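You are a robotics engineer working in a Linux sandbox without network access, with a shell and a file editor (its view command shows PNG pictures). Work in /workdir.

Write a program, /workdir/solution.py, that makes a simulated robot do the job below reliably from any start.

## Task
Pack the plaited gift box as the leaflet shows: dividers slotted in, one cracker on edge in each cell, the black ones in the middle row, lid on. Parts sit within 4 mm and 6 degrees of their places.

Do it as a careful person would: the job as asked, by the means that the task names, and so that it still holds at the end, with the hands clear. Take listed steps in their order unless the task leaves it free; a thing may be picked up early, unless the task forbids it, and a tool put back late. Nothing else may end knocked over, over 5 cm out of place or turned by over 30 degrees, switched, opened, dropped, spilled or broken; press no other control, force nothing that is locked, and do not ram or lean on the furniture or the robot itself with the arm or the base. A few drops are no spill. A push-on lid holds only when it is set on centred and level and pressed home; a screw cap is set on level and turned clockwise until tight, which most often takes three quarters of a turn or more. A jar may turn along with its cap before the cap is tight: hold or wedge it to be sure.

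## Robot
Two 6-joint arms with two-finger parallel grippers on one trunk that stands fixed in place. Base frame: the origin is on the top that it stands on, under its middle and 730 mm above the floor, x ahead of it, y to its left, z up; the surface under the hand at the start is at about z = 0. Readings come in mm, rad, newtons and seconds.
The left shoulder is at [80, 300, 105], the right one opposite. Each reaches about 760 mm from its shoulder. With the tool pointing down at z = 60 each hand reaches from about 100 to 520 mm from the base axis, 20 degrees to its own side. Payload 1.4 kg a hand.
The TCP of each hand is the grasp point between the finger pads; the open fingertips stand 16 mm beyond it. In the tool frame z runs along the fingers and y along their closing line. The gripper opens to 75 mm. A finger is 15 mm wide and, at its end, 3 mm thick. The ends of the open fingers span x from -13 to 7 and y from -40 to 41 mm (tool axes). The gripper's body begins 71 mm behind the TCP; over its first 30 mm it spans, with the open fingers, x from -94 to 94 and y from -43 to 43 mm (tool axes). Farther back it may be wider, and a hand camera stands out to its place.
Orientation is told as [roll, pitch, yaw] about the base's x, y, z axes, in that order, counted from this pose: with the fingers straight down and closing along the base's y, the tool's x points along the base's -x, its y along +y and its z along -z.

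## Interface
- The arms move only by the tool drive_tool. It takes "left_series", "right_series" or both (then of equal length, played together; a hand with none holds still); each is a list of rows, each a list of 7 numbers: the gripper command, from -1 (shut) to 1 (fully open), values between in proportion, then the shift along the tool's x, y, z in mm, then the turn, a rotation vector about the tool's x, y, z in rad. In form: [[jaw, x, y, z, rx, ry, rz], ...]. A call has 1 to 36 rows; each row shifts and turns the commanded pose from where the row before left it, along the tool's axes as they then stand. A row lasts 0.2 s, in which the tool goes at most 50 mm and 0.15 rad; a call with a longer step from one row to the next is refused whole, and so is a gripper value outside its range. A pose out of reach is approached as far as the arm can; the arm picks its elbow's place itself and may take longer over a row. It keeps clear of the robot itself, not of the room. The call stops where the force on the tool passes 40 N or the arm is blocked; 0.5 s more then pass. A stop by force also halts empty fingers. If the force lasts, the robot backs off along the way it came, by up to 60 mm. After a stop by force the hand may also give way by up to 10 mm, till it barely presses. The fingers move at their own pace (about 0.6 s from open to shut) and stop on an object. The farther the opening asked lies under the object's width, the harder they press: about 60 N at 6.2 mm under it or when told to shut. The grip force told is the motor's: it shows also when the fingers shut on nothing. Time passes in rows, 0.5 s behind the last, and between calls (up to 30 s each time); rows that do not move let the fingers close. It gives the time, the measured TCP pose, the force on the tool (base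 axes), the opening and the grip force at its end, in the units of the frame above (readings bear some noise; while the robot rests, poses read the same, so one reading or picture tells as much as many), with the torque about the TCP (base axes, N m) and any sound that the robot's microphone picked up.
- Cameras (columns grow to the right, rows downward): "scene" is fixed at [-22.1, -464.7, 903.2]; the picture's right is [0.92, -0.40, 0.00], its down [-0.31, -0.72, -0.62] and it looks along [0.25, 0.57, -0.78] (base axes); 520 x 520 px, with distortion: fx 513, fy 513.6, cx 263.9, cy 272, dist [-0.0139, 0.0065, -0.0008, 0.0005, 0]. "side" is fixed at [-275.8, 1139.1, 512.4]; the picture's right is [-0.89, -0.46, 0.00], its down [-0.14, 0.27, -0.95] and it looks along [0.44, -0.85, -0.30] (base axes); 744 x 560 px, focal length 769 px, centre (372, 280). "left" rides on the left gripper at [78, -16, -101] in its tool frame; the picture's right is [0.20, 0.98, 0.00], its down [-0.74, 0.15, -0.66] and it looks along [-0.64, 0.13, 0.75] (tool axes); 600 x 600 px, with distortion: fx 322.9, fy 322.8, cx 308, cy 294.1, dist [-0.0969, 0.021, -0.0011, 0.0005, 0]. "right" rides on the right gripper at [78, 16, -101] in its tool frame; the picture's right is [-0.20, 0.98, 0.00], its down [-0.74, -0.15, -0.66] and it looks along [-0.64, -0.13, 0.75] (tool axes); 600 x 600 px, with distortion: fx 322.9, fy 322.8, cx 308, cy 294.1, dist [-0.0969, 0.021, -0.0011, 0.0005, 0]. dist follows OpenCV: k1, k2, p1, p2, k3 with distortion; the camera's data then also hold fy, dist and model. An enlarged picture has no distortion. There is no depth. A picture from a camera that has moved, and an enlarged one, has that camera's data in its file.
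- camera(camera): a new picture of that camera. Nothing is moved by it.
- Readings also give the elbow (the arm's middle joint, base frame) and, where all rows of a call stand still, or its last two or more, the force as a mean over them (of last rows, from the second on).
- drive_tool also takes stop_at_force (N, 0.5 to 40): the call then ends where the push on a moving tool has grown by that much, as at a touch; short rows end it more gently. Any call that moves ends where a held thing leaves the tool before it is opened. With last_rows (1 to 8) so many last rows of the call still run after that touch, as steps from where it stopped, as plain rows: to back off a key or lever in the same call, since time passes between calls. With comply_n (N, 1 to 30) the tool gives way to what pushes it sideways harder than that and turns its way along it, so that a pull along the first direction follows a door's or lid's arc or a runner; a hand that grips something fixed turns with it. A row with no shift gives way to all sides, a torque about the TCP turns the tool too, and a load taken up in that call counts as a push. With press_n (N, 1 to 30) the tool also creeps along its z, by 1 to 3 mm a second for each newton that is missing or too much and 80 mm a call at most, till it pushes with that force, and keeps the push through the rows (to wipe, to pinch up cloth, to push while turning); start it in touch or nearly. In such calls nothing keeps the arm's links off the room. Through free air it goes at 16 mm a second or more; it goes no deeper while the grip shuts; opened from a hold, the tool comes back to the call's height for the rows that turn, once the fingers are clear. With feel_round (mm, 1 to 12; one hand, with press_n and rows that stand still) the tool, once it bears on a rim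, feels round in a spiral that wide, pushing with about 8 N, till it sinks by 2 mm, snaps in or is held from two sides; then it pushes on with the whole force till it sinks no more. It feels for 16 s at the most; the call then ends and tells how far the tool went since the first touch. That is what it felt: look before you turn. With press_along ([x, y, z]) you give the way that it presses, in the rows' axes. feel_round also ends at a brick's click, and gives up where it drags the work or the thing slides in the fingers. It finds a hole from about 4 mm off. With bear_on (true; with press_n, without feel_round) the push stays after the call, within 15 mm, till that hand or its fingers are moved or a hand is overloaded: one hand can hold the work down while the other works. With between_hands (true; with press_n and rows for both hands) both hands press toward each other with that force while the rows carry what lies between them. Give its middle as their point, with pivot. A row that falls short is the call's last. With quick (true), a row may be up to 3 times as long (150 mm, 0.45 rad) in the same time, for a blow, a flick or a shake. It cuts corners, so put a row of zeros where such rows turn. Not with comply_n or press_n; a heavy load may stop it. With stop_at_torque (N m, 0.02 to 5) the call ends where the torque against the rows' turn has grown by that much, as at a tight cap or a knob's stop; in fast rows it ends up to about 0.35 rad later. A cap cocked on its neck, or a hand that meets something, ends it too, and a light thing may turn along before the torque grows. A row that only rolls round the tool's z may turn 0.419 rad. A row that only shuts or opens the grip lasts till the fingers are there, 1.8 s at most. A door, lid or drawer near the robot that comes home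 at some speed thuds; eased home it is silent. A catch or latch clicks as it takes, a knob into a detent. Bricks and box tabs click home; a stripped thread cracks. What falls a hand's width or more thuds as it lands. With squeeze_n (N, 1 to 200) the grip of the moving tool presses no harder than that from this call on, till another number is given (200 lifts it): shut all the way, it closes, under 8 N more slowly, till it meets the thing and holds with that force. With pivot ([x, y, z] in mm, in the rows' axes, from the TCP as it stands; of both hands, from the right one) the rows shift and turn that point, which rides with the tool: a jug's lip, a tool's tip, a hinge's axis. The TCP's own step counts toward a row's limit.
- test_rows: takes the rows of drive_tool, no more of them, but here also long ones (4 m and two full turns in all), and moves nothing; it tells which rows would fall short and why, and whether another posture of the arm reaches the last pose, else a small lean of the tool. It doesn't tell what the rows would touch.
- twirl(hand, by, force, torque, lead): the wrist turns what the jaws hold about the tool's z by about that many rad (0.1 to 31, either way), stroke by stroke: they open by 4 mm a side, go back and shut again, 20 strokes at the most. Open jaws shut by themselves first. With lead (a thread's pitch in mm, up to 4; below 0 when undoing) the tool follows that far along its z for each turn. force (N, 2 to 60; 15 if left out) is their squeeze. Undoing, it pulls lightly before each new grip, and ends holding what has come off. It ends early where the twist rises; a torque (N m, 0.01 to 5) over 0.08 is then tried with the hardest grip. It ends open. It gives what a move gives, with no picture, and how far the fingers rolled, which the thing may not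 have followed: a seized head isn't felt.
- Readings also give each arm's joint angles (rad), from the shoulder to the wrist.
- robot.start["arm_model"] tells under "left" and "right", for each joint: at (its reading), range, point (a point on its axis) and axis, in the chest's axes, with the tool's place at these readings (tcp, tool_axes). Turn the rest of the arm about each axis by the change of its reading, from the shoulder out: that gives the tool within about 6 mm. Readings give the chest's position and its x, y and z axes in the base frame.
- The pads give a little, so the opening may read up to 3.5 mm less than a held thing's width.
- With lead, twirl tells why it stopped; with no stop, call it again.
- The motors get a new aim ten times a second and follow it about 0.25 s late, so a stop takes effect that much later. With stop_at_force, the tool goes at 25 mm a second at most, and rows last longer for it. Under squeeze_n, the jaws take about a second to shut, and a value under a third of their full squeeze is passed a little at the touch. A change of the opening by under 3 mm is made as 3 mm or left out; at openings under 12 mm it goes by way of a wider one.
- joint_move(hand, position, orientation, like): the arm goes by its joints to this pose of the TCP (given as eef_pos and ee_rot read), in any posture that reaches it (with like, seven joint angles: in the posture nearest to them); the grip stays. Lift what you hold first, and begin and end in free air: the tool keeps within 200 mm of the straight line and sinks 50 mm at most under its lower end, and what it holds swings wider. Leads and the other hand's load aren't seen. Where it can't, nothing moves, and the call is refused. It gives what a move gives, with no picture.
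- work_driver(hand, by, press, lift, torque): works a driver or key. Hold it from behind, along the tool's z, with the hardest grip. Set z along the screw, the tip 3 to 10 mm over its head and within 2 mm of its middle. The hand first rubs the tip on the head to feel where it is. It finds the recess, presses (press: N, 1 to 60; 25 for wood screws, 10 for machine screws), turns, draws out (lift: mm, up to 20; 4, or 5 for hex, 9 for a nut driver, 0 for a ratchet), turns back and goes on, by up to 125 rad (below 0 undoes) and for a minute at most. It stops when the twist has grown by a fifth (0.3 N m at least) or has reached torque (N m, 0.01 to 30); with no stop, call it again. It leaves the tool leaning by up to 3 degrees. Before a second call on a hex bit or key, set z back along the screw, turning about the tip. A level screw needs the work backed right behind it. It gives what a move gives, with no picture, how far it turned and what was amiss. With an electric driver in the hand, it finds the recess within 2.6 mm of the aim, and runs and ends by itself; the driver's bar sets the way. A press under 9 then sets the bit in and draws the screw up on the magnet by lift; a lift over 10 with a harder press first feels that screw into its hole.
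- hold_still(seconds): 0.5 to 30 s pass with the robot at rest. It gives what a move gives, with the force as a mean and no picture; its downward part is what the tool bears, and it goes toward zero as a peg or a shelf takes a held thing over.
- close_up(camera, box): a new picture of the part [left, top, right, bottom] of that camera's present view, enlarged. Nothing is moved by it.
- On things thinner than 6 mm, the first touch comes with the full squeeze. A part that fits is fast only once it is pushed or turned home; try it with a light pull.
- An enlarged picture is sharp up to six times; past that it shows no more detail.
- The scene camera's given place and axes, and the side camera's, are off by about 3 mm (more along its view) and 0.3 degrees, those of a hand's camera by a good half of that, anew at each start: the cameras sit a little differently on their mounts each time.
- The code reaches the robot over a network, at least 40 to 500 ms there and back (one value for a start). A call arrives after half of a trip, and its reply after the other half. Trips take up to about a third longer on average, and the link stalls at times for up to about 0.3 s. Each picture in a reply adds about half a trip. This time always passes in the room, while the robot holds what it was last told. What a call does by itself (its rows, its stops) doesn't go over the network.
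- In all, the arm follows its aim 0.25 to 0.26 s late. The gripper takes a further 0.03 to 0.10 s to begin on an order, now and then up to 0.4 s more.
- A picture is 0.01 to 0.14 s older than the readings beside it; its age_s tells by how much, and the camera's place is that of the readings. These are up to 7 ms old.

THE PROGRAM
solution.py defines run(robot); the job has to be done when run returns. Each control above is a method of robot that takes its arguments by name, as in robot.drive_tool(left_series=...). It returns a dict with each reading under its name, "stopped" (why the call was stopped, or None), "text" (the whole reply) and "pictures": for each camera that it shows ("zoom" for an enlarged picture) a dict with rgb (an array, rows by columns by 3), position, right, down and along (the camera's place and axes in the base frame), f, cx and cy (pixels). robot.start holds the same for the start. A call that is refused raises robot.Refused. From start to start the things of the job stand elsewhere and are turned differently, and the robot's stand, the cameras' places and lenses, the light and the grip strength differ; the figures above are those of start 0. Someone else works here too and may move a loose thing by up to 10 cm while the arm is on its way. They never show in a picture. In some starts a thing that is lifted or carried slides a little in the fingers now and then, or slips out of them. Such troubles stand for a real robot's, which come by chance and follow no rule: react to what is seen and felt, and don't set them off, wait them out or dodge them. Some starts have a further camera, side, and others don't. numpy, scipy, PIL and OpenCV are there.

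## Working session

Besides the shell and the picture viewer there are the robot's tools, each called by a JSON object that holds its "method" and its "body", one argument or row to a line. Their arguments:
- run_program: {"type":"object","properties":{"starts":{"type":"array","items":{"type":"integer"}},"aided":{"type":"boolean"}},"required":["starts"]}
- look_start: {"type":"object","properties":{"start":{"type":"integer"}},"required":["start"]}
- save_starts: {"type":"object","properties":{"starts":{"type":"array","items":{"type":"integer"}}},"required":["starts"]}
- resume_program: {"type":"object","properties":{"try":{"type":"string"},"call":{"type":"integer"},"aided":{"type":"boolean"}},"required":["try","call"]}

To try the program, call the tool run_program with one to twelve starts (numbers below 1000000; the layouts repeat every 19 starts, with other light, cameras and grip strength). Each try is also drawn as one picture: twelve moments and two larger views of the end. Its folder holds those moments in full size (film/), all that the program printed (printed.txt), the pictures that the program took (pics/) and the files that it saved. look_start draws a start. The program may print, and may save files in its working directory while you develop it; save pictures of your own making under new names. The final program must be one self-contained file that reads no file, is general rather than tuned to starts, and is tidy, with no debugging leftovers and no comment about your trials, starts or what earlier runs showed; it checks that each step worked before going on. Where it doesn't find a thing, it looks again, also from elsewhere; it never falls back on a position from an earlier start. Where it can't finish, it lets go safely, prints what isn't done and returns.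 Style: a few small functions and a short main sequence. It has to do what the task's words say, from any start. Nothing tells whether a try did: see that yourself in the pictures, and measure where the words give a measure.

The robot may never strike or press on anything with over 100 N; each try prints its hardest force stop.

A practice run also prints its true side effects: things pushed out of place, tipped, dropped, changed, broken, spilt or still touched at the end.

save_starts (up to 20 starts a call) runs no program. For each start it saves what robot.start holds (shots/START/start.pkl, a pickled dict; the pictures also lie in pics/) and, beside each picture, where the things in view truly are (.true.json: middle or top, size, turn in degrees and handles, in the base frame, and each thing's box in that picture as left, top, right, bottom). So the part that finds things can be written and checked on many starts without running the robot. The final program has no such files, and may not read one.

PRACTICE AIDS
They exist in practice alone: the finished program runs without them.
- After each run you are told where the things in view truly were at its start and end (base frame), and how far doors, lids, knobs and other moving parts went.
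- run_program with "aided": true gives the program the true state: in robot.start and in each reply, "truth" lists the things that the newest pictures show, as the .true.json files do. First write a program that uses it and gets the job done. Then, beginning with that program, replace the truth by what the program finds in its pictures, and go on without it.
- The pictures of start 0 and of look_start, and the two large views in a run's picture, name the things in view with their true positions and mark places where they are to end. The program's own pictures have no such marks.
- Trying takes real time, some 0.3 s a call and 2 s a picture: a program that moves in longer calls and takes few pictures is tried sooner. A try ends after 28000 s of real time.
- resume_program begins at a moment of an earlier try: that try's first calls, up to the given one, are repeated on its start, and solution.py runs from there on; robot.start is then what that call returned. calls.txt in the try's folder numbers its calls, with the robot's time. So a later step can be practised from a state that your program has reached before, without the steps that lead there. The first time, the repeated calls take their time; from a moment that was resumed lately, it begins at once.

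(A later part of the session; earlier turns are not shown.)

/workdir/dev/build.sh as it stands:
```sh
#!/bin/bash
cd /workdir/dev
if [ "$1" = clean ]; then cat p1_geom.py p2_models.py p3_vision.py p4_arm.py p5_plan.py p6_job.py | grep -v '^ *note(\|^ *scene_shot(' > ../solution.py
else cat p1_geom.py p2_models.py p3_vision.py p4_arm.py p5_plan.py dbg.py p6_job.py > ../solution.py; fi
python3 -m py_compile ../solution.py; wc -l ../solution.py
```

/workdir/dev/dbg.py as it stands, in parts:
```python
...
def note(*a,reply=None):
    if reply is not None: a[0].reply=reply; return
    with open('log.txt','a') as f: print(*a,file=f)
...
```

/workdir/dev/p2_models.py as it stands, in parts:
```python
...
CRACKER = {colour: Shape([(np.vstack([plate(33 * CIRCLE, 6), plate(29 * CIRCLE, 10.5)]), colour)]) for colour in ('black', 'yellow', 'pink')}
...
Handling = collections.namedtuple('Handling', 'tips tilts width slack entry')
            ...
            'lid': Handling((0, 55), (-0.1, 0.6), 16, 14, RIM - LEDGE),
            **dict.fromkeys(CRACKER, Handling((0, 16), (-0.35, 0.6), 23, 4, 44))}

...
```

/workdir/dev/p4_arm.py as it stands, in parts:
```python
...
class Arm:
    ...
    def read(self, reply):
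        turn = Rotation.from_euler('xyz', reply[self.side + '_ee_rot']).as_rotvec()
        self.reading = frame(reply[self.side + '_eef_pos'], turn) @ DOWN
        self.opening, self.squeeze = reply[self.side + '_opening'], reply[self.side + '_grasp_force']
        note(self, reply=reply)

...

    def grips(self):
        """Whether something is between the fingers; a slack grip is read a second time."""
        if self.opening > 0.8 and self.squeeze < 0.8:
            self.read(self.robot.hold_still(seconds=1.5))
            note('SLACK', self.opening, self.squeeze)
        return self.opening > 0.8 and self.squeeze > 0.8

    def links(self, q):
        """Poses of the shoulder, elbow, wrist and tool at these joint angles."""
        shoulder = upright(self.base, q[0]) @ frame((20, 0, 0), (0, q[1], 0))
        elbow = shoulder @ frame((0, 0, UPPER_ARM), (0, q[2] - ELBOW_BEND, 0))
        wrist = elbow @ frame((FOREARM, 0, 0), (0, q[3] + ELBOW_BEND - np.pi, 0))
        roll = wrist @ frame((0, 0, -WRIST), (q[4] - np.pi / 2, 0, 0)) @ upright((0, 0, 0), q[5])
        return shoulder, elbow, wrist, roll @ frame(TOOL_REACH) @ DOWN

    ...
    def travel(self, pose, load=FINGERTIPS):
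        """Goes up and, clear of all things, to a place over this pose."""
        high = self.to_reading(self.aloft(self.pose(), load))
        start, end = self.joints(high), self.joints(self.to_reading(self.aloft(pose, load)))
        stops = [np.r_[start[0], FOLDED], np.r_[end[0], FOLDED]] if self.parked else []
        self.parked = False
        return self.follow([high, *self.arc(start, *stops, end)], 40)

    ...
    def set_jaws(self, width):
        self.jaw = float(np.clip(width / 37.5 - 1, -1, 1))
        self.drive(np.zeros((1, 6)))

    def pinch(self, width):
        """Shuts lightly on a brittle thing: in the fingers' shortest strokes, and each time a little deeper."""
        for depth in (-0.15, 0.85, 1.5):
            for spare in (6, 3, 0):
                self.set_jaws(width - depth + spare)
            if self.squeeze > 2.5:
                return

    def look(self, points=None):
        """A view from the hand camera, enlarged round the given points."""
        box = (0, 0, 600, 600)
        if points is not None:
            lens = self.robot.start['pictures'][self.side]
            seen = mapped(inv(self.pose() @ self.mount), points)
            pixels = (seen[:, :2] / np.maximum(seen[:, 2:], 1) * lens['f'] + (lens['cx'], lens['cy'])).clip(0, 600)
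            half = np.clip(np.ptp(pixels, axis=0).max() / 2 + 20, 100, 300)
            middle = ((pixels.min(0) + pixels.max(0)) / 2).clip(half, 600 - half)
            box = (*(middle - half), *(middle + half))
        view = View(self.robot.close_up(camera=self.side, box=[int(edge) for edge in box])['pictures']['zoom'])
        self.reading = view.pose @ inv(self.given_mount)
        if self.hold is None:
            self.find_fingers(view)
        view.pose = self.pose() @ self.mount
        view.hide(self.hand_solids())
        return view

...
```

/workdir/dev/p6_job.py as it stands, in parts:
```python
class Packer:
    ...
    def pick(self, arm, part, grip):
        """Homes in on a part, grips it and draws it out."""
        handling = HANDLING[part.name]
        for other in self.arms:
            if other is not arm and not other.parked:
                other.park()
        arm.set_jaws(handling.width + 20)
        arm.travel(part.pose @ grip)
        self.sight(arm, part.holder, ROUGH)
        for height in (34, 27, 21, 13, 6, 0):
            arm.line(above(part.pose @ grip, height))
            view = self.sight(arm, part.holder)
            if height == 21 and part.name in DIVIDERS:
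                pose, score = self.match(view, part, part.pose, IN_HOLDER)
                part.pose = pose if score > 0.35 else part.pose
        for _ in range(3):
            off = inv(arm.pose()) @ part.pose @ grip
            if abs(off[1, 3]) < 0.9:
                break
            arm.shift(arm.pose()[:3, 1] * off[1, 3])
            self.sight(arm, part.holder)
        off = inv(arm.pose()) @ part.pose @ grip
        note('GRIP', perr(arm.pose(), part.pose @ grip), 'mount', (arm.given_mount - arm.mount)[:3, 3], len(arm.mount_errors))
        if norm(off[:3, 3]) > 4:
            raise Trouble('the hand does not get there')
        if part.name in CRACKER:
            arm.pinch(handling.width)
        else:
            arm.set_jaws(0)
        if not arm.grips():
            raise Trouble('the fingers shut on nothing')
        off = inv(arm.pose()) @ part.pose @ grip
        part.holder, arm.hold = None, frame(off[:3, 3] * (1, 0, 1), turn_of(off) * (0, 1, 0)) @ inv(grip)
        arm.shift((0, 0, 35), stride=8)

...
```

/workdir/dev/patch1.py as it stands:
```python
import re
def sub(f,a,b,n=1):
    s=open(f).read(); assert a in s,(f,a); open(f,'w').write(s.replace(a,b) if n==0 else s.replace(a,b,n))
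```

```bash
cd /workdir/dev; cat > /tmp/p.py <<'EOF'
from patch1 import sub
import re
s=open('p4_arm.py').read()
a=s.index('    def pinch(self'); b=s.index('    def look(self')
s=s[:a]+'''    def trim_jaws(self, width):
        """Opens the jaws to this width exactly. They go by whole mm, so a stroke has to be cut short for that."""
        self.set_jaws(width)
        for nudge in np.linspace(0.2, 0.02, 30):
            if abs(self.opening - width) < 0.12:
                return
            self.read(self.robot.drive_tool(**{self.side + '_series': [[1, nudge, 0, 0, 0, 0, 0], [self.jaw, -nudge, 0, 0, 0, 0, 0]]}))

    def pinch(self, width):
        """Shuts so lightly on a brittle thing that it just holds."""
        for spare in (6, 3, 0):
            self.set_jaws(width + spare)

'''+s[b:]
a=s.index('    def grips(self'); b=s.index('    def links(self')
s=s[:a]+'''    def grips(self):
        """Whether something is between the fingers; a slack grip is read again."""
        for _ in range(2):
            if self.opening > 0.8 and self.squeeze < 0.45:
                self.read(self.robot.hold_still(seconds=1))
                note('SLACK', self.opening, self.squeeze)
        return self.opening > 0.8 and self.squeeze >= 0.45

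'''+s[b:]
open('p4_arm.py','w').write(s)
sub('p6_job.py','''        arm.set_jaws(handling.width + 20)
        arm.travel(part.pose @ grip)
''','''        arm.set_jaws(handling.width + 20)
        arm.travel(part.pose @ grip)
        if part.name in CRACKER:
            arm.trim_jaws(handling.width + 20)
''')
sub('p2_models.py',"Handling((0, 16), (-0.35, 0.6), 23, 4, 44)","Handling((0, 16), (-0.35, 0.6), 22.8, 4, 44)")
EOF
PYTHONPATH=. python3 /tmp/p.py && ./build.sh
```

```text
958 ../solution.py
```

{"method": "run_program", "body": {
  "starts": [110,111,8,112,113,114],
  "aided": true
}}

```text
start 110: the program ran to its end; ended at 423 s after 234 calls; force stops 0; side effects: none; picture: runs/040_start110/film.png
truly, at the start (base frame, mm): plaited lid middle [456.0, -377.0, 36.0], turned 81.0 degrees; long cream divider middle [450.0, -138.0, 27.0], turned -92.0 degrees; long cream divider middle [488.0, -139.0, 27.0], turned -92.0 degrees; short brown divider middle [412.0, -137.0, 27.0], turned -92.0 degrees; black fried cracker middle [239.0, -180.0, 38.0], turned -63.0 degrees; yellow fried cracker middle [289.0, -154.0, 38.0], turned -63.0 degrees; pink fried cracker middle [339.0, -128.0, 38.0], turned -63.0 degrees; pink fried cracker middle [138.0, -570.0, 38.0], turned -119.0 degrees; black fried cracker middle [188.0, -597.0, 38.0], turned -119.0 degrees; yellow fried cracker middle [237.0, -624.0, 38.0], turned -119.0 degrees; blue gear bridge middle [405.0, 311.0, 19.0], turned -90.0 degrees; spinner base middle [295.0, 311.0, 77.0], turned -90.0 degrees; green axle cap middle [480.0, 240.0, 9.0], turned -90.0 degrees; plaited gift box middle [290.0, -380.0, 32.0], turned -90.0 degrees; small yellow gear middle [485.0, 170.0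, 12.0], turned -90.0 degrees; slotted block middle [450.0, -138.0, 9.0], turned -92.0 degrees
truly, at the end (base frame, mm): plaited lid middle [456.0, -377.0, 36.0], turned 81.0 degrees; long cream divider middle [308.0, -381.0, 32.0], turned 90.0 degrees; long cream divider middle [272.0, -381.0, 32.0], turned 90.0 degrees; short brown divider middle [290.0, -381.0, 32.0], turned -179.0 degrees; black fried cracker middle [237.0, -179.0, 39.0], turned -63.0 degrees; yellow fried cracker middle [289.0, -154.0, 38.0], turned -63.0 degrees; pink fried cracker middle [339.0, -128.0, 38.0], turned -63.0 degrees; pink fried cracker middle [138.0, -570.0, 38.0], turned -119.0 degrees; black fried cracker middle [188.0, -597.0, 38.0], turned -119.0 degrees; yellow fried cracker middle [237.0, -624.0, 38.0], turned -119.0 degrees
black Slipped() [ 245. -174.   99.]; [([237.0, -179.0, 39.0], -63.0, 94), ([188.0, -597.0, 38.0], -119.0, 90)]

start 111: the program ran to its end; ended at 504 s after 332 calls; force stops 0; side effects: none; picture: runs/040_start111/film.png
truly, at the start (base frame, mm): plaited lid middle [420.0, -230.0, 36.0], turned -90.0 degrees; long cream divider middle [385.0, 186.0, 27.0], turned -93.0 degrees; long cream divider middle [423.0, 184.0, 27.0], turned -93.0 degrees; short brown divider middle [347.0, 188.0, 27.0], turned -93.0 degrees; black fried cracker middle [172.0, 220.0, 38.0], turned -112.0 degrees; yellow fried cracker middle [224.0, 199.0, 38.0], turned -112.0 degrees; pink fried cracker middle [276.0, 178.0, 38.0], turned -112.0 degrees; pink fried cracker middle [206.0, -266.0, 38.0], turned -70.0 degrees; black fried cracker middle [258.0, -247.0, 38.0], turned -70.0 degrees; yellow fried cracker middle [311.0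, -227.0, 38.0], turned -70.0 degrees; clear lid middle [395.0, 390.0, 13.0], turned -90.0 degrees; slotted block middle [385.0, 186.0, 9.0], turned -93.0 degrees; cooling stand middle [258.0, -247.0, 17.0], turned -70.0 degrees; orange crank wheel middle [258.0, 345.0, 23.0], turned -90.0 degrees; white gear middle [270.0, 440.0, 6.0], turned -90.0 degrees; cooling stand middle [224.0, 199.0, 17.0], turned -112.0 degrees
truly, at the end (base frame, mm): plaited lid middle [420.0, -230.0, 36.0], turned -90.0 degrees; long cream divider middle [258.0, -32.0, 32.0], turned -90.0 degrees; long cream divider middle [223.0, -32.0, 32.0], turned -90.0 degrees; short brown divider middle [241.0, -32.0, 32.0], turned 0.0 degrees; black fried cracker middle [172.0, 221.0, 39.0], turned -112.0 degrees; yellow fried cracker middle [224.0, 199.0, 38.0], turned -112.0 degrees; pink fried cracker middle [276.0, 178.0, 39.0], turned -112.0 degrees; pink fried cracker middle [206.0, -266.0, 38.0], turned -70.0 degrees; black fried cracker middle [258.0, -247.0, 38.0], turned -70.0 degrees; yellow fried cracker middle [311.0, -227.0, 38.0], turned -70.0 degrees
black Slipped() [171. 210. 106.]; [([172.0, 221.0, 39.0], -112.0, 90), ([258.0, -247.0, 38.0], -70.0, 90)]

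start 8: the program crashed; ended at 328 s after 230 calls; force stops 0; side effects: none; picture: runs/040_start8/film.png
truly, at the start (base frame, mm): plaited lid middle [446.0, -130.0, 36.0], turned -93.0 degrees; long cream divider middle [449.0, 124.0, 27.0], turned -101.0 degrees; long cream divider middle [486.0, 116.0, 27.0], turned -101.0 degrees; short brown divider middle [411.0, 131.0, 27.0], turned -101.0 degrees; black fried cracker middle [232.0, 200.0, 38.0], turned -122.0 degrees; yellow fried cracker middle [280.0, 170.0, 38.0], turned -122.0 degrees; pink fried cracker middle [327.0, 140.0, 38.0], turned -122.0 degrees; pink fried cracker middle [204.0, -206.0, 38.0], turned -106.0 degrees; black fried cracker middle [258.0, -221.0, 38.0], turned -106.0 degrees; yellow fried cracker middle [312.0, -237.0, 38.0], turned -106.0 degrees; orange crank wheel middle [308.0, 345.0, 23.0], turned -90.0 degrees; clear lid middle [445.0, 390.0, 13.0], turned -90.0 degrees; cooling stand middle [258.0, -221.0, 17.0], turned -106.0 degrees; white gear middle [320.0, 440.0, 6.0], turned -90.0 degrees; cooling stand middle [280.0, 170.0, 17.0], turned -122.0 degrees; slotted block middle [449.0, 124.0, 9.0], turned -101.0 degrees
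truly, at the end (base frame, mm): plaited lid middle [446.0, -130.0, 36.0], turned -93.0 degrees; long cream divider middle [309.0, -31.0, 32.0], turned -90.0 degrees; long cream divider middle [274.0, -31.0, 32.0], turned -90.0 degrees; short brown divider middle [291.0, -31.0, 32.0], turned 0.0 degrees; black fried cracker middle [233.0, 202.0, 38.0], turned -122.0 degrees; yellow fried cracker middle [280.0, 170.0, 39.0], turned -122.0 degrees; pink fried cracker middle [327.0, 140.0, 38.0], turned -122.0 degrees; pink fried cracker middle [204.0, -206.0, 38.0], turned -106.0 degrees; black fried cracker middle [258.0, -221.0, 38.0], turned -106.0 degrees; yellow fried cracker middle [312.0, -237.0, 38.0], turned -106.0 degrees
black Slipped() [232. 207. 102.]; Traceback (most recent call last):
  File "solution.py", line 944, in run
    packer.pack(name, place)
    ~~~~~~~~~~~^^^^^^^^^^^^^
  File "solution.py", line 920, in pack
    self.pick(arm, part, grip)
    ~~~~~~~~~^^^^^^^^^^^^^^^^^
  File "solution.py", line 844, in pick
    arm.shift((0, 0, 35), stride=8)
    ~~~~~~~~~^^^^^^^^^^^^^^^^^^^^^^
  File "solution.py", line 515, in shift
    return self.line(frame(way) @ self.pose(), stride)
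           ~~~~~~~~~^^^^^^^^^^^^^^^^^^^^^^^^^^^^^^^^^^
  File "solution.py", line 511, in line
    return self.follow([self.to_reading(pose)], stride, **options)
           ~~~~~~~~~~~^^^^^^^^^^^^^^^^^^^^^^^^^^^^^^^^^^^^^^^^^^^^
  File "solution.py", line 508, in follow
    return self.drive(rows, **options)
           ~~~~~~~~~~^^^^^^^^^^^^^^^^^
  File "solution.py", line 695, in _d2
    try: return _drive(self,rows,**o)
                ~~~~~~^^^^^^^^^^^^^^^
  File "solution.py", line 496, in drive
    raise Slipped
<run_path>.Slipped

During handling of the above exception, another exception occurred:

Traceback (most recent call last):
  File "solution.py", line 951, in run
    after_slip(packer, arm, name)
    ~~~~~~~~~~^^^^^^^^^^^^^^^^^^^
  File "solution.py", line 745, in after_slip
    scene_shot(packer.robot,'slip',P*(1,1,0),200); T=packer.robot.camera(camera='scene')['truth']
    ~~~~~~~~~~^^^^^^^^^^^^^^^^^^^^^^^^^^^^^^^^^^^
  File "solution.py", line 703, in scene_shot
    q=robot.close_up(camera=cam,box=[int(v) for v in (u[0]-r,u[1]-r,u[0]+r,u[1]+r)]); cv2.imwrite(name+'.png',q['pictures']['zoom']['rgb'][:,:,::-1]); return q
  File "solution.py", line 726, in g
    r=f(**a)
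Refused: 592 is not a number from 0 to 520

start 112: the program ran to its end; ended at 400 s after 231 calls; force stops 0; side effects: none; picture: runs/040_start112/film.png
truly, at the start (base frame, mm): plaited lid middle [441.0, -96.0, 36.0], turned -96.0 degrees; long cream divider middle [449.0, 204.0, 27.0], turned -99.0 degrees; long cream divider middle [486.0, 199.0, 27.0], turned -99.0 degrees; short brown divider middle [411.0, 210.0, 27.0], turned -99.0 degrees; black fried cracker middle [180.0, 247.0, 38.0], turned -93.0 degrees; yellow fried cracker middle [236.0, 244.0, 38.0], turned -93.0 degrees; pink fried cracker middle [292.0, 241.0, 38.0], turned -93.0 degrees; pink fried cracker middle [173.0, -175.0, 38.0], turned -93.0 degrees; black fried cracker middle [228.0, -178.0, 38.0], turned -93.0 degrees; yellow fried cracker middle [284.0, -181.0, 38.0], turned -93.0 degrees; slotted block middle [449.0, 204.0, 9.0], turned -99.0 degrees; orange crank wheel middle [308.0, 395.0, 23.0], turned -90.0 degrees; clear lid middle [445.0, 440.0, 13.0], turned -90.0 degrees; cooling stand middle [236.0, 244.0, 17.0], turned -93.0 degrees; brass bush middle [235.0, 420.0, 5.0], turned -90.0 degrees; cooling stand middle [228.0, -178.0, 17.0], turned -93.0 degrees
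truly, at the end (base frame, mm): plaited lid middle [441.0, -96.0, 36.0], turned -96.0 degrees; long cream divider middle [308.0, 19.0, 32.0], turned -90.0 degrees; long cream divider middle [273.0, 19.0, 32.0], turned -90.0 degrees; short brown divider middle [291.0, 19.0, 32.0], turned 0.0 degrees; black fried cracker middle [181.0, 247.0, 38.0], turned -94.0 degrees; yellow fried cracker middle [236.0, 244.0, 38.0], turned -93.0 degrees; pink fried cracker middle [292.0, 241.0, 38.0], turned -93.0 degrees; pink fried cracker middle [173.0, -175.0, 38.0], turned -93.0 degrees; black fried cracker middle [228.0, -178.0, 38.0], turned -93.0 degrees; yellow fried cracker middle [284.0, -181.0, 38.0], turned -93.0 degrees
black Slipped() [184. 238. 111.]; [([181.0, 247.0, 38.0], -94.0, 90), ([228.0, -178.0, 38.0], -93.0, 90)]

start 113: the program ran to its end; ended at 413 s after 299 calls; force stops 0; side effects: none; picture: runs/040_start113/film.png
truly, at the start (base frame, mm): plaited lid middle [420.0, -230.0, 36.0], turned -90.0 degrees; long cream divider middle [405.0, 144.0, 27.0], turned -96.0 degrees; long cream divider middle [443.0, 140.0, 27.0], turned -96.0 degrees; short brown divider middle [367.0, 148.0, 27.0], turned -96.0 degrees; black fried cracker middle [184.0, 181.0, 38.0], turned -66.0 degrees; yellow fried cracker middle [235.0, 204.0, 38.0], turned -66.0 degrees; pink fried cracker middle [286.0, 226.0, 38.0], turned -66.0 degrees; pink fried cracker middle [211.0, -221.0, 38.0], turned -84.0 degrees; black fried cracker middle [266.0, -215.0, 38.0], turned -84.0 degrees; yellow fried cracker middle [322.0, -210.0, 38.0], turned -84.0 degrees; clear lid middle [395.0, 390.0, 13.0], turned -90.0 degrees; orange crank wheel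 middle [258.0, 345.0, 23.0], turned -90.0 degrees; slotted block middle [405.0, 144.0, 9.0], turned -96.0 degrees; cooling stand middle [266.0, -215.0, 17.0], turned -84.0 degrees; cooling stand middle [235.0, 204.0, 17.0], turned -66.0 degrees; white gear middle [270.0, 440.0, 6.0], turned -90.0 degrees
truly, at the end (base frame, mm): plaited lid middle [420.0, -230.0, 36.0], turned -90.0 degrees; long cream divider middle [259.0, -31.0, 32.0], turned -90.0 degrees; long cream divider middle [224.0, -30.0, 32.0], turned -90.0 degrees; short brown divider middle [242.0, -30.0, 32.0], turned 0.0 degrees; black fried cracker middle [242.0, 12.0, 44.0], turned -89.0 degrees; yellow fried cracker middle [235.0, 203.0, 39.0], turned -66.0 degrees; pink fried cracker middle [286.0, 226.0, 39.0], turned -66.0 degrees; pink fried cracker middle [211.0, -221.0, 38.0], turned -84.0 degrees; black fried cracker middle [266.0, -215.0, 38.0], turned -84.0 degrees; yellow fried cracker middle [322.0, -210.0, 38.0], turned -84.0 degrees
black Slipped() [233.   5. 155.]; [([242.0, 12.0, 44.0], -89.0, 90), ([266.0, -215.0, 38.0], -84.0, 90)]

start 114: the program ran to its end; ended at 383 s after 281 calls; force stops 0; side effects: none; picture: runs/040_start114/film.png
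truly, at the start (base frame, mm): plaited lid middle [433.0, -148.0, 36.0], turned -78.0 degrees; long cream divider middle [449.0, 294.0, 27.0], turned -95.0 degrees; long cream divider middle [487.0, 290.0, 27.0], turned -95.0 degrees; short brown divider middle [411.0, 297.0, 27.0], turned -95.0 degrees; black fried cracker middle [149.0, 237.0, 38.0], turned -73.0 degrees; yellow fried cracker middle [202.0, 254.0, 38.0], turned -73.0 degrees; pink fried cracker middle [255.0, 271.0, 38.0], turned -73.0 degrees; pink fried cracker middle [134.0, -159.0, 38.0], turned -60.0 degrees; black fried cracker middle [183.0, -131.0, 38.0], turned -60.0 degrees; yellow fried cracker middle [231.0, -102.0, 38.0], turned -60.0 degrees; slotted block middle [449.0, 294.0, 9.0], turned -95.0 degrees; orange crank wheel middle [308.0, 445.0, 23.0], turned -90.0 degrees; cooling stand middle [202.0, 254.0, 17.0], turned -73.0 degrees; clear lid middle [445.0, 490.0, 13.0], turned -90.0 degrees; brass bush middle [235.0, 470.0, 5.0], turned -90.0 degrees; plaited gift box middle [290.0, 70.0, 32.0], turned -90.0 degrees
truly, at the end (base frame, mm): plaited lid middle [433.0, -148.0, 36.0], turned -78.0 degrees; long cream divider middle [308.0, 69.0, 32.0], turned 90.0 degrees; long cream divider middle [273.0, 69.0, 32.0], turned 90.0 degrees; short brown divider middle [290.0, 69.0, 32.0], turned 180.0 degrees; black fried cracker middle [150.0, 238.0, 38.0], turned -73.0 degrees; yellow fried cracker middle [202.0, 254.0, 38.0], turned -73.0 degrees; pink fried cracker middle [255.0, 271.0, 38.0], turned -73.0 degrees; pink fried cracker middle [134.0, -159.0, 38.0], turned -60.0 degrees; black fried cracker middle [183.0, -131.0, 38.0], turned -60.0 degrees; yellow fried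 cracker middle [231.0, -102.0, 38.0], turned -60.0 degrees; cooling stand middle [202.0, 254.0, 17.0], turned -73.0 degrees; slotted block middle [449.0, 294.0, 9.0], turned -95.0 degrees; plaited gift box middle [290.0, 69.0, 32.0], turned -90.0 degrees; orange crank wheel middle [308.0, 445.0, 23.0], turned -90.0 degrees; brass bush middle [235.0, 470.0, 5.0], turned -90.0 degrees; clear lid middle [445.0, 490.0, 13.0], turned -90.0 degrees
black Trouble('it could not be taken') [154. 230.  87.];
```

```bash
cd /workdir/runs; for r in 110 111 8 112 113 114; do echo == $r; sed -n '/^== black/,$p' 040_start$r/log.txt | sed -n '/^GRIP/,$p' | grep -v "^   fi\|^      T" | cut -c1-170 | head -11; done
```

```text
== 110
GRIP [-0.3  0.3  0.5  0.  -0.2  0.2] mount [0.2 0.1 1.9] 70
  r t379 n1 sum [0. 0. 0.] at [ 244.2 -173.1   68.5] F [-0.3, 0.1, 0.6] op 29.1 0.1  
  r t381 n1 sum [0. 0. 0.] at [ 244.1 -173.2   67.8] F [-0.5, -0.5, -0.5] op 26.0 0.0  
  r t383 n1 sum [0. 0. 0.] at [ 244.2 -172.9   67.7] F [0.3, 0.2, -0.3] op 23.0 0.6  
SLACK 23.0 0.1
SLACK 23.0 0.0
  r t388 n5 sum [ -7.6  -1.3 -34.1] at [ 245.3 -173.7   99.4] F [-0.7, 0.0, -0.9] op 23.0 0.0  
TROUBLE black Slipped()
  r t390 n1 sum [0. 0. 0.] at [ 244.7 -173.4   99.9] F [-0.6, 0.0, -0.9] op 75.0 0.1  
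  r t408 n67 sum [-168.1 -975.3  178.2] at [-404.5 -735.8  190.9] F [2.6, 3.2, -1.4] op 75.0 0.0  
  l t416 n28 sum [-1.8 -0.6  3.6] at [-413.3  732.1  194.3] F [2.2, -2.3, -0.7] op 75.0 0.0  
== 111
GRIP [ 0.1  0.3  0.1  0.3  0.  -0.2] mount [ 2.3 -0.3  2. ] 14
  r t326 n1 sum [0. 0. 0.] at [170.  211.   65.3] F [0.4, 0.1, 1.2] op 29.0 0.1  
  r t327 n1 sum [0. 0. 0.] at [171.3 210.3  65.7] F [0.2, -1.6, 0.4] op 26.0 0.1  
  r t329 n1 sum [0. 0. 0.] at [171.1 210.3  66. ] F [0.6, -0.7, -0.1] op 23.0 0.1  
SLACK 23.0 0.4
SLACK 23.0 0.3
TROUBLE Trouble('the fingers shut on nothing')
== black right [-0.4  0.  -0.9] [172.7 217.6  38.5]
  r t333 n1 sum [0. 0. 0.] at [171.5 210.9  66.9] F [-0.8, -1.0, -0.1] op 43.0 0.0  
  r t335 n3 sum [-15.    0.7 -42.2] at [170.9 208.2 105.9] F [1.2, 2.0, 0.3] op 43.0 0.1  
  r t336 n1 sum [0. 0. 0.] at [170.9 208.2 105.6] F [0.5, -0.2, -0.6] op 43.0 0.1  
== 8
GRIP [ 0.8  0.1  0.8 -0.1  0.4 -0.3] mount [-1.8  1.6  1. ] 68
  l t298 n1 sum [0. 0. 0.] at [231.2 207.5  69.2] F [-0.6, -0.1, -0.1] op 29.0 0.1  
  l t300 n1 sum [0. 0. 0.] at [231.3 207.7  69.2] F [-0.5, 0.4, -0.1] op 26.0 0.0  
  l t301 n1 sum [0. 0. 0.] at [231.3 207.8  69.1] F [0.1, 0.2, -0.4] op 23.0 0.2  
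SLACK 23.0 0.3
SLACK 23.0 0.5
SLACK 23.0 0.1
SLACK 23.0 0.0
  l t309 n5 sum [ -6.8   2.1 -34.3] at [231.7 207.5 102.1] F [0.2, -0.1, -0.8] op 23.0 0.0  
TROUBLE black Slipped()
  l t311 n1 sum [0. 0. 0.] at [232.1 207.7 102.8] F [-0.1, -0.2, -0.3] op 75.0 0.1  
== 112
GRIP [-1.   0.4 -1.   0.  -0.2 -0. ] mount [ 0.6 -0.4  1.2] 14
  r t325 n1 sum [0. 0. 0.] at [183.1 239.   68.4] F [1.1, -0.4, -0.5] op 29.2 0.0  
  r t327 n1 sum [0. 0. 0.] at [183.2 239.   68.4] F [-0.1, 0.1, 0.4] op 25.9 0.1  
  r t328 n1 sum [0. 0. 0.] at [183.2 239.   68.5] F [-0.2, -0.2, -0.5] op 23.0 0.4  
SLACK 23.0 0.1
SLACK 23.0 0.1
TROUBLE Trouble('the fingers shut on nothing')
== black right [-0.5  0.  -0.9] [182.9 248.   38.5]
  r t333 n1 sum [0. 0. 0.] at [183.2 239.1  68.6] F [0.4, 0.7, 0.4] op 42.8 0.0  
  r t334 n3 sum [-23.1   0.9 -36. ] at [182.1 239.1 114.1] F [-0.6, -1.6, -1.5] op 42.8 0.1  
  r t336 n1 sum [0. 0. 0.] at [182.1 239.1 114.2] F [0.0, -1.4, -1.3] op 42.8 0.0  
== 113
GRIP [-1.4  0.4 -1.4  0.2 -0.2 -0.1] mount [ 0.1 -1.   0. ] 14
  r t308 n1 sum [0. 0. 0.] at [177.7 176.8  69.2] F [0.2, -0.9, -0.5] op 28.9 0.1  
  r t308 n1 sum [0. 0. 0.] at [178.  176.4  69.2] F [0.0, -1.4, -0.4] op 25.9 0.1  
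  r t310 n1 sum [0. 0. 0.] at [177.8 177.1  70. ] F [-0.4, -1.2, 0.7] op 22.9 0.0  
SLACK 22.9 0.1
SLACK 22.9 0.0
TROUBLE Trouble('the fingers shut on nothing')
== black right [-0.4  0.  -0.9] [178.  184.   38.5]
  r t314 n1 sum [0. 0. 0.] at [178.1 177.1  70.1] F [-0.5, 0.9, -0.7] op 43.0 0.0  
  r t315 n3 sum [-18.7  -4.  -37.1] at [180.8 176.7 113.3] F [0.6, 0.7, -0.3] op 43.0 0.1  
  r t316 n1 sum [0. 0. 0.] at [180.6 176.7 113.3] F [-0.7, -0.8, -0.3] op 43.0 0.0  
== 114
GRIP [-0.9  0.4  1.5 -0.1 -0.  -0.1] mount [0.5 1.1 2.1] 14
  r t317 n1 sum [0. 0. 0.] at [151.8 225.4  66.8] F [0.6, -0.2, -0.4] op 29.0 0.0  
  r t319 n1 sum [0. 0. 0.] at [152.4 225.6  66.3] F [0.1, 0.2, -0.2] op 25.9 0.1  
  r t320 n1 sum [0. 0. 0.] at [152.1 226.1  67.6] F [0.1, -0.5, 0.2] op 23.1 0.1  
SLACK 23.1 0.1
SLACK 23.1 0.2
TROUBLE Trouble('the fingers shut on nothing')
== black right [-0.5  0.  -0.9] [149.5 235.7  38.5]
  r t324 n1 sum [0. 0. 0.] at [151.9 226.1  67.6] F [1.0, 0.9, 1.2] op 43.0 0.1  
  r t325 n6 sum [-24.   -1.1 -36.7] at [152.3 226.7  86.7] F [-0.8, -0.3, -0.3] op 43.0 0.0  
  r t326 n1 sum [0. 0. 0.] at [152.3 226.8  86.9] F [-0.8, -0.1, -0.5] op 43.0 0.0  
```

```bash
cd /workdir/runs; for r in 110 112 114; do echo == $r; sed -n '/^== black/,$p' 040_start$r/log.txt | grep "^  [rl] " | sed 's/.*n\([0-9]*\) sum.*op/\1 op/' | head -18 | tr '\n' '|'; echo; done; grep -n "drive_tool" 040_start112/calls.txt | sed -n '100,125p' | cut -c1-200
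```

```text
== 110
1 op 43.0 0.1  |24 op 43.0 0.0  |1 op 43.0 0.1  |2 op 43.0 0.0  |1 op 43.0 0.0  |1 op 43.0 0.2  |1 op 43.0 0.0  |1 op 43.0 0.0  |1 op 43.0 0.1  |1 op 29.1 0.1  |1 op 26.0 0.0  |1 op 23.0 0.6  |5 op 23.0 0.0  |1 op 75.0 0.1  |67 op 75.0 0.0  |28 op 75.0 0.0  |28 op 75.0 0.1  |
== 112
42 op 13.0 0.1  |1 op 42.8 0.1  |71 op 42.8 0.1  |1 op 42.8 0.0  |1 op 42.8 0.0  |1 op 42.8 0.1  |1 op 42.8 0.0  |1 op 42.8 0.1  |1 op 42.8 0.0  |1 op 42.8 0.1  |1 op 29.2 0.0  |1 op 25.9 0.1  |1 op 23.0 0.4  |1 op 42.8 0.0  |3 op 42.8 0.1  |1 op 42.8 0.0  |2 op 42.8 0.0  |1 op 42.8 0.1  |
== 114
36 op 12.9 0.1  |1 op 43.0 0.0  |70 op 43.0 0.1  |1 op 43.0 0.0  |1 op 43.0 0.0  |1 op 43.0 0.1  |1 op 43.0 0.0  |1 op 43.0 0.1  |1 op 43.0 0.1  |1 op 43.0 0.1  |1 op 29.0 0.0  |1 op 25.9 0.1  |1 op 23.1 0.1  |1 op 43.0 0.1  |6 op 43.0 0.0  |1 op 43.0 0.0  |2 op 42.7 0.0  |1 op 42.7 0.0  |
181:181 312.8 s drive_tool
183:183 314.8 s drive_tool
185:185 316.9 s drive_tool
187:187 318.9 s drive_tool
189:189 320.9 s drive_tool
191:191 322.9 s drive_tool
193:193 325.1 s drive_tool
194:194 326.6 s drive_tool
195:195 327.7 s drive_tool
198:198 332.9 s drive_tool
199:199 334.4 s drive_tool
200:200 335.5 s drive_tool
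202:202 338.4 s drive_tool
204:204 340.6 s drive_tool
206:206 342.8 s drive_tool
208:208 344.9 s drive_tool
210:210 347.0 s drive_tool
212:212 349.1 s drive_tool
214:214 351.5 s drive_tool
215:215 352.6 s drive_tool
216:216 354.2 s drive_tool
219:219 359.9 s drive_tool
222:222 365.2 s drive_tool
224:224 370.3 s drive_tool
225:225 377.2 s drive_tool
228:228 384.7 s drive_tool
```

```bash
cd /workdir; cat > solution.py <<'EOF'
import numpy as np
def run(robot):
    for side in ('left','right'):
        def jaw(*w,d=0):
            return robot.drive_tool(**{side+'_series':[[v/37.5-1,d*(-1)**i,0,0,0,0,0] for i,v in enumerate(w)]})[side+'_opening']
        jaw(28)
        for k in range(10):
            a=jaw(75,28,d=0.2-0.01*k); f=a%1
            print(side[0],a,[round(jaw(w+f)-w,1) for w in (24,21,42,28,25,22)])
EOF
```

```text
(no output)
```

{"method": "run_program", "body": {
  "starts": [112],
  "aided": true
}}

```text
start 112: the program ran to its end; ended at 209 s after 142 calls; force stops 0; side effects: none; picture: runs/041_start112/film.png
truly, at the start (base frame, mm): plaited lid middle [441.0, -96.0, 36.0], turned -96.0 degrees; long cream divider middle [449.0, 204.0, 27.0], turned -99.0 degrees; long cream divider middle [486.0, 199.0, 27.0], turned -99.0 degrees; short brown divider middle [411.0, 210.0, 27.0], turned -99.0 degrees; black fried cracker middle [180.0, 247.0, 38.0], turned -93.0 degrees; yellow fried cracker middle [236.0, 244.0, 38.0], turned -93.0 degrees; pink fried cracker middle [292.0, 241.0, 38.0], turned -93.0 degrees; pink fried cracker middle [173.0, -175.0, 38.0], turned -93.0 degrees; black fried cracker middle [228.0, -178.0, 38.0], turned -93.0 degrees; yellow fried cracker middle [284.0, -181.0, 38.0],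 turned -93.0 degrees; slotted block middle [449.0, 204.0, 9.0], turned -99.0 degrees; orange crank wheel middle [308.0, 395.0, 23.0], turned -90.0 degrees; clear lid middle [445.0, 440.0, 13.0], turned -90.0 degrees; cooling stand middle [236.0, 244.0, 17.0], turned -93.0 degrees; brass bush middle [235.0, 420.0, 5.0], turned -90.0 degrees; cooling stand middle [228.0, -178.0, 17.0], turned -93.0 degrees
truly, at the end (base frame, mm): plaited lid middle [441.0, -96.0, 36.0], turned -96.0 degrees; long cream divider middle [449.0, 204.0, 27.0], turned -99.0 degrees; long cream divider middle [486.0, 199.0, 27.0], turned -99.0 degrees; short brown divider middle [411.0, 210.0, 27.0], turned -99.0 degrees; black fried cracker middle [180.0, 247.0, 38.0], turned -93.0 degrees; yellow fried cracker middle [236.0, 244.0, 38.0], turned -93.0 degrees; pink fried cracker middle [292.0, 241.0, 38.0], turned -93.0 degrees; pink fried cracker middle [173.0, -175.0, 38.0], turned -93.0 degrees; black fried cracker middle [228.0, -178.0, 38.0], turned -93.0 degrees; yellow fried cracker middle [284.0, -181.0, 38.0], turned -93.0 degrees; slotted block middle [449.0, 204.0, 9.0], turned -99.0 degrees; orange crank wheel middle [308.0, 395.0, 23.0], turned -90.0 degrees; clear lid middle [445.0, 440.0, 13.0], turned -90.0 degrees; cooling stand middle [236.0, 244.0, 17.0], turned -93.0 degrees; brass bush middle [235.0, 420.0, 5.0], turned -90.0 degrees; cooling stand middle [228.0, -178.0, 17.0], turned -93.0 degrees
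l 28.1 [-0.2, -0.1, -0.2, 0.1, -0.2, 0.0]
l 28.1 [0.1, -0.1, 0.1, 0.1, -0.2, 0.0]
l 28.1 [0.1, -0.1, 0.1, 0.1, -0.2, 0.0]
l 27.7 [0.8, 0.6, 0.8, 0.8, 0.6, 0.7]
l 28.1 [-0.2, -0.1, -0.2, 0.1, -0.2, 0.0]
l 28.4 [0.5, 0.2, 0.5, 0.4, 0.2, 0.3]
l 27.7 [0.5, 0.6, 0.5, 0.4, 0.6, 0.7]
l 27.7 [0.8, 0.6, 0.8, 0.8, 0.6, 0.7]
l 28.4 [0.5, 0.2, 0.5, 0.4, 0.2, 0.3]
l 27.7 [0.8, 1.0, 0.8, 0.8, 0.9, 0.7]
r 28.1 [0.1, 0.2, 0.1, 0.1, 0.2, 0.3]
r 28.1 [-0.2, -0.1, -0.2, 0.1, -0.2, 0.0]
r 28.1 [-0.2, -0.1, -0.2, 0.1, -0.2, 0.0]
r 28.4 [0.5, 0.2, 0.5, 0.4, 0.2, 0.3]
r 28.1 [0.1, -0.1, 0.1, 0.1, -0.2, 0.0]
r 28.1 [0.1, -0.1, 0.1, 0.1, -0.2, 0.0]
r 28.1 [-0.2, -0.1, -0.2, 0.1, -0.2, 0.0]
r 28.4 [0.5, 0.2, 0.5, 0.4, 0.6, 0.3]
r 28.1 [0.1, -0.1, 0.1, 0.1, -0.2, 0.0]
r 28.1 [-0.2, -0.1, -0.2, 0.1, -0.2, 0.0]
```

```bash
cd /workdir; cat > solution.py <<'EOF'
import numpy as np
def run(robot):
    side='right'
    def jaw(*w,d=0):
        r=robot.drive_tool(**{side+'_series':[[v/37.5-1,d*(-1)**i,0,0,0,0,0] for i,v in enumerate(w)]}); jaw.t=r['clock']; return r[side+'_opening']
    def frac(o):
        return np.mean([o]+[jaw(o-k)+k for k in (4,8)])
    jaw(30)
    for name,w,d in (('75/3',(75,30),3),('45/3',(45,30),3),('36/3',(36,30),3),('33/3',(33.5,30),3),('x4',(75,10,75,30),3),('x8',(75,10,60,10,75,20,50,30),3),('0/3',(0,30),3)):
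        out=[]
        for k in range(9):
            o=jaw(*w,d=d); out.append(round(frac(o)%1,2)); jaw(o)
        print(name,*out)
EOF
```

```text
(no output)
```

{"method": "run_program", "body": {
  "starts": [112,114],
  "aided": true
}}

```text
start 112: the program ran to its end; ended at 365 s after 253 calls; force stops 0; side effects: none; picture: runs/042_start112/film.png
truly, at the start (base frame, mm): plaited lid middle [441.0, -96.0, 36.0], turned -96.0 degrees; long cream divider middle [449.0, 204.0, 27.0], turned -99.0 degrees; long cream divider middle [486.0, 199.0, 27.0], turned -99.0 degrees; short brown divider middle [411.0, 210.0, 27.0], turned -99.0 degrees; black fried cracker middle [180.0, 247.0, 38.0], turned -93.0 degrees; yellow fried cracker middle [236.0, 244.0, 38.0], turned -93.0 degrees; pink fried cracker middle [292.0, 241.0, 38.0], turned -93.0 degrees; pink fried cracker middle [173.0, -175.0, 38.0], turned -93.0 degrees; black fried cracker middle [228.0, -178.0, 38.0], turned -93.0 degrees; yellow fried cracker middle [284.0, -181.0, 38.0], turned -93.0 degrees; slotted block middle [449.0, 204.0, 9.0], turned -99.0 degrees; orange crank wheel middle [308.0, 395.0, 23.0], turned -90.0 degrees; clear lid middle [445.0, 440.0, 13.0], turned -90.0 degrees; cooling stand middle [236.0, 244.0, 17.0], turned -93.0 degrees; brass bush middle [235.0, 420.0, 5.0], turned -90.0 degrees; cooling stand middle [228.0, -178.0, 17.0], turned -93.0 degrees
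truly, at the end (base frame, mm): plaited lid middle [441.0, -96.0, 36.0], turned -96.0 degrees; long cream divider middle [449.0, 204.0, 27.0], turned -99.0 degrees; long cream divider middle [486.0, 199.0, 27.0], turned -99.0 degrees; short brown divider middle [411.0, 210.0, 27.0], turned -99.0 degrees; black fried cracker middle [180.0, 247.0, 38.0], turned -93.0 degrees; yellow fried cracker middle [236.0, 244.0, 38.0], turned -93.0 degrees; pink fried cracker middle [292.0, 241.0, 38.0], turned -93.0 degrees; pink fried cracker middle [173.0, -175.0, 38.0], turned -93.0 degrees; black fried cracker middle [228.0, -178.0, 38.0], turned -93.0 degrees; yellow fried cracker middle [284.0, -181.0, 38.0], turned -93.0 degrees; slotted block middle [449.0, 204.0, 9.0], turned -99.0 degrees; orange crank wheel middle [308.0, 395.0, 23.0], turned -90.0 degrees; clear lid middle [445.0, 440.0, 13.0], turned -90.0 degrees; cooling stand middle [236.0, 244.0, 17.0], turned -93.0 degrees; brass bush middle [235.0, 420.0, 5.0], turned -90.0 degrees; cooling stand middle [228.0, -178.0, 17.0], turned -93.0 degrees
75/3 0.57 0.57 0.27 0.03 0.03 0.03 0.03 0.93 0.27
45/3 0.5 0.27 0.27 0.93 0.93 0.93 0.93 0.57 0.57
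36/3 0.5 0.03 0.27 0.03 0.93 0.57 0.57 0.57 0.57
33/3 0.93 0.93 0.57 0.57 0.93 0.93 0.57 0.57 0.57
x4 0.57 0.27 0.93 0.93 0.57 0.57 0.57 0.93 0.93
x8 0.03 0.27 0.57 0.93 0.27 0.93 0.27 0.27 0.5
0/3 0.03 0.03 0.27 0.27 0.57 0.57 0.93 0.93 0.93

start 114: the program ran to its end; ended at 304 s after 253 calls; force stops 0; side effects: none; picture: runs/042_start114/film.png
truly, at the start (base frame, mm): plaited lid middle [433.0, -148.0, 36.0], turned -78.0 degrees; long cream divider middle [449.0, 294.0, 27.0], turned -95.0 degrees; long cream divider middle [487.0, 290.0, 27.0], turned -95.0 degrees; short brown divider middle [411.0, 297.0, 27.0], turned -95.0 degrees; black fried cracker middle [149.0, 237.0, 38.0], turned -73.0 degrees; yellow fried cracker middle [202.0, 254.0, 38.0], turned -73.0 degrees; pink fried cracker middle [255.0, 271.0, 38.0], turned -73.0 degrees; pink fried cracker middle [134.0, -159.0, 38.0], turned -60.0 degrees; black fried cracker middle [183.0, -131.0, 38.0], turned -60.0 degrees; yellow fried cracker middle [231.0, -102.0, 38.0], turned -60.0 degrees; slotted block middle [449.0, 294.0, 9.0], turned -95.0 degrees; orange crank wheel middle [308.0, 445.0, 23.0], turned -90.0 degrees; cooling stand middle [202.0, 254.0, 17.0], turned -73.0 degrees; clear lid middle [445.0, 490.0, 13.0], turned -90.0 degrees; brass bush middle [235.0, 470.0, 5.0], turned -90.0 degrees; plaited gift box middle [290.0, 70.0, 32.0], turned -90.0 degrees
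truly, at the end (base frame, mm): plaited lid middle [433.0, -148.0, 36.0], turned -78.0 degrees; long cream divider middle [449.0, 294.0, 27.0], turned -95.0 degrees; long cream divider middle [487.0, 290.0, 27.0], turned -95.0 degrees; short brown divider middle [411.0, 297.0, 27.0], turned -95.0 degrees; black fried cracker middle [149.0, 237.0, 38.0], turned -73.0 degrees; yellow fried cracker middle [202.0, 254.0, 38.0], turned -73.0 degrees; pink fried cracker middle [255.0, 271.0, 38.0], turned -73.0 degrees; pink fried cracker middle [134.0, -159.0, 38.0], turned -60.0 degrees; black fried cracker middle [183.0, -131.0, 38.0], turned -60.0 degrees; yellow fried cracker middle [231.0, -102.0, 38.0], turned -60.0 degrees; slotted block middle [449.0, 294.0, 9.0], turned -95.0 degrees; orange crank wheel middle [308.0, 445.0, 23.0], turned -90.0 degrees; cooling stand middle [202.0, 254.0, 17.0], turned -73.0 degrees; clear lid middle [445.0, 490.0, 13.0], turned -90.0 degrees; brass bush middle [235.0, 470.0, 5.0], turned -90.0 degrees; plaited gift box middle [290.0, 70.0, 32.0], turned -90.0 degrees
75/3 0.63 0.1 0.87 0.63 0.1 0.77 0.63 0.63 0.1
45/3 0.63 0.77 0.77 0.63 0.0 0.63 0.1 0.33 0.33
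36/3 0.33 0.0 0.1 0.63 0.63 0.63 0.63 0.63 0.63
33/3 0.77 0.77 0.77 0.1 0.1 0.1 0.1 0.1 0.1
x4 0.4 0.63 0.33 0.63 0.1 0.87 0.33 0.1 0.47
x8 0.1 0.77 0.63 0.1 0.0 0.87 0.63 0.0 0.1
0/3 0.63 0.77 0.1 0.1 0.47 0.1 0.63 0.77 0.33
```

```bash
cd /workdir/dev; cat > /tmp/p.py <<'EOF'
from patch1 import sub
s=open('p4_arm.py').read()
a=s.index('    def trim_jaws(self'); b=s.index('    def look(self')
s=s[:a]+'''    def close_in(self, width):
        """Narrows the jaws to this width in their shortest strokes; yields how far each ends off its aim."""
        for aim in width + np.array([9, 6, 3, 0]):
            self.set_jaws(aim)
            yield self.opening - aim

    def trim_jaws(self, width):
        """The jaws go by whole mm from where they are, so they are fluttered till they can stop at this width."""
        for _ in range(40):
            offs = list(itertools.takewhile(lambda off: abs(off) < 0.34, self.close_in(width)))
            note('TRIM', np.array(offs) * 10)
            if len(offs) == 4 and abs(np.mean(offs)) < 0.12:
                return
            rows = [[jaw, 2 * (-1) ** i, 0, 0, 0, 0, 0] for i, jaw in enumerate((1, -0.7, 0.6, -0.7, 1, -0.5, 0.3, 0))]
            self.read(self.robot.drive_tool(**{self.side + '_series': rows}))

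'''+s[b:]
open('p4_arm.py','w').write(s)
sub('p6_job.py','''        arm.set_jaws(handling.width + 20)
        arm.travel(part.pose @ grip)
        if part.name in CRACKER:
            arm.trim_jaws(handling.width + 20)
''','''        arm.travel(part.pose @ grip)
        if part.name in CRACKER:
            arm.trim_jaws(handling.width)
        arm.set_jaws(handling.width + 20)
''')
sub('p6_job.py',"arm.pinch(handling.width)","list(arm.close_in(handling.width))")
sub('p2_models.py',"22.8, 4, 44)","22.68, 4, 44)")
sub('dbg.py',"box=[int(v) for v in (u[0]-r,u[1]-r,u[0]+r,u[1]+r)]","box=[int(np.clip(v,0,520)) for v in (u[0]-r,u[1]-r,u[0]+r,u[1]+r)]")
EOF
PYTHONPATH=. python3 /tmp/p.py && ./build.sh
```

```text
961 ../solution.py
```

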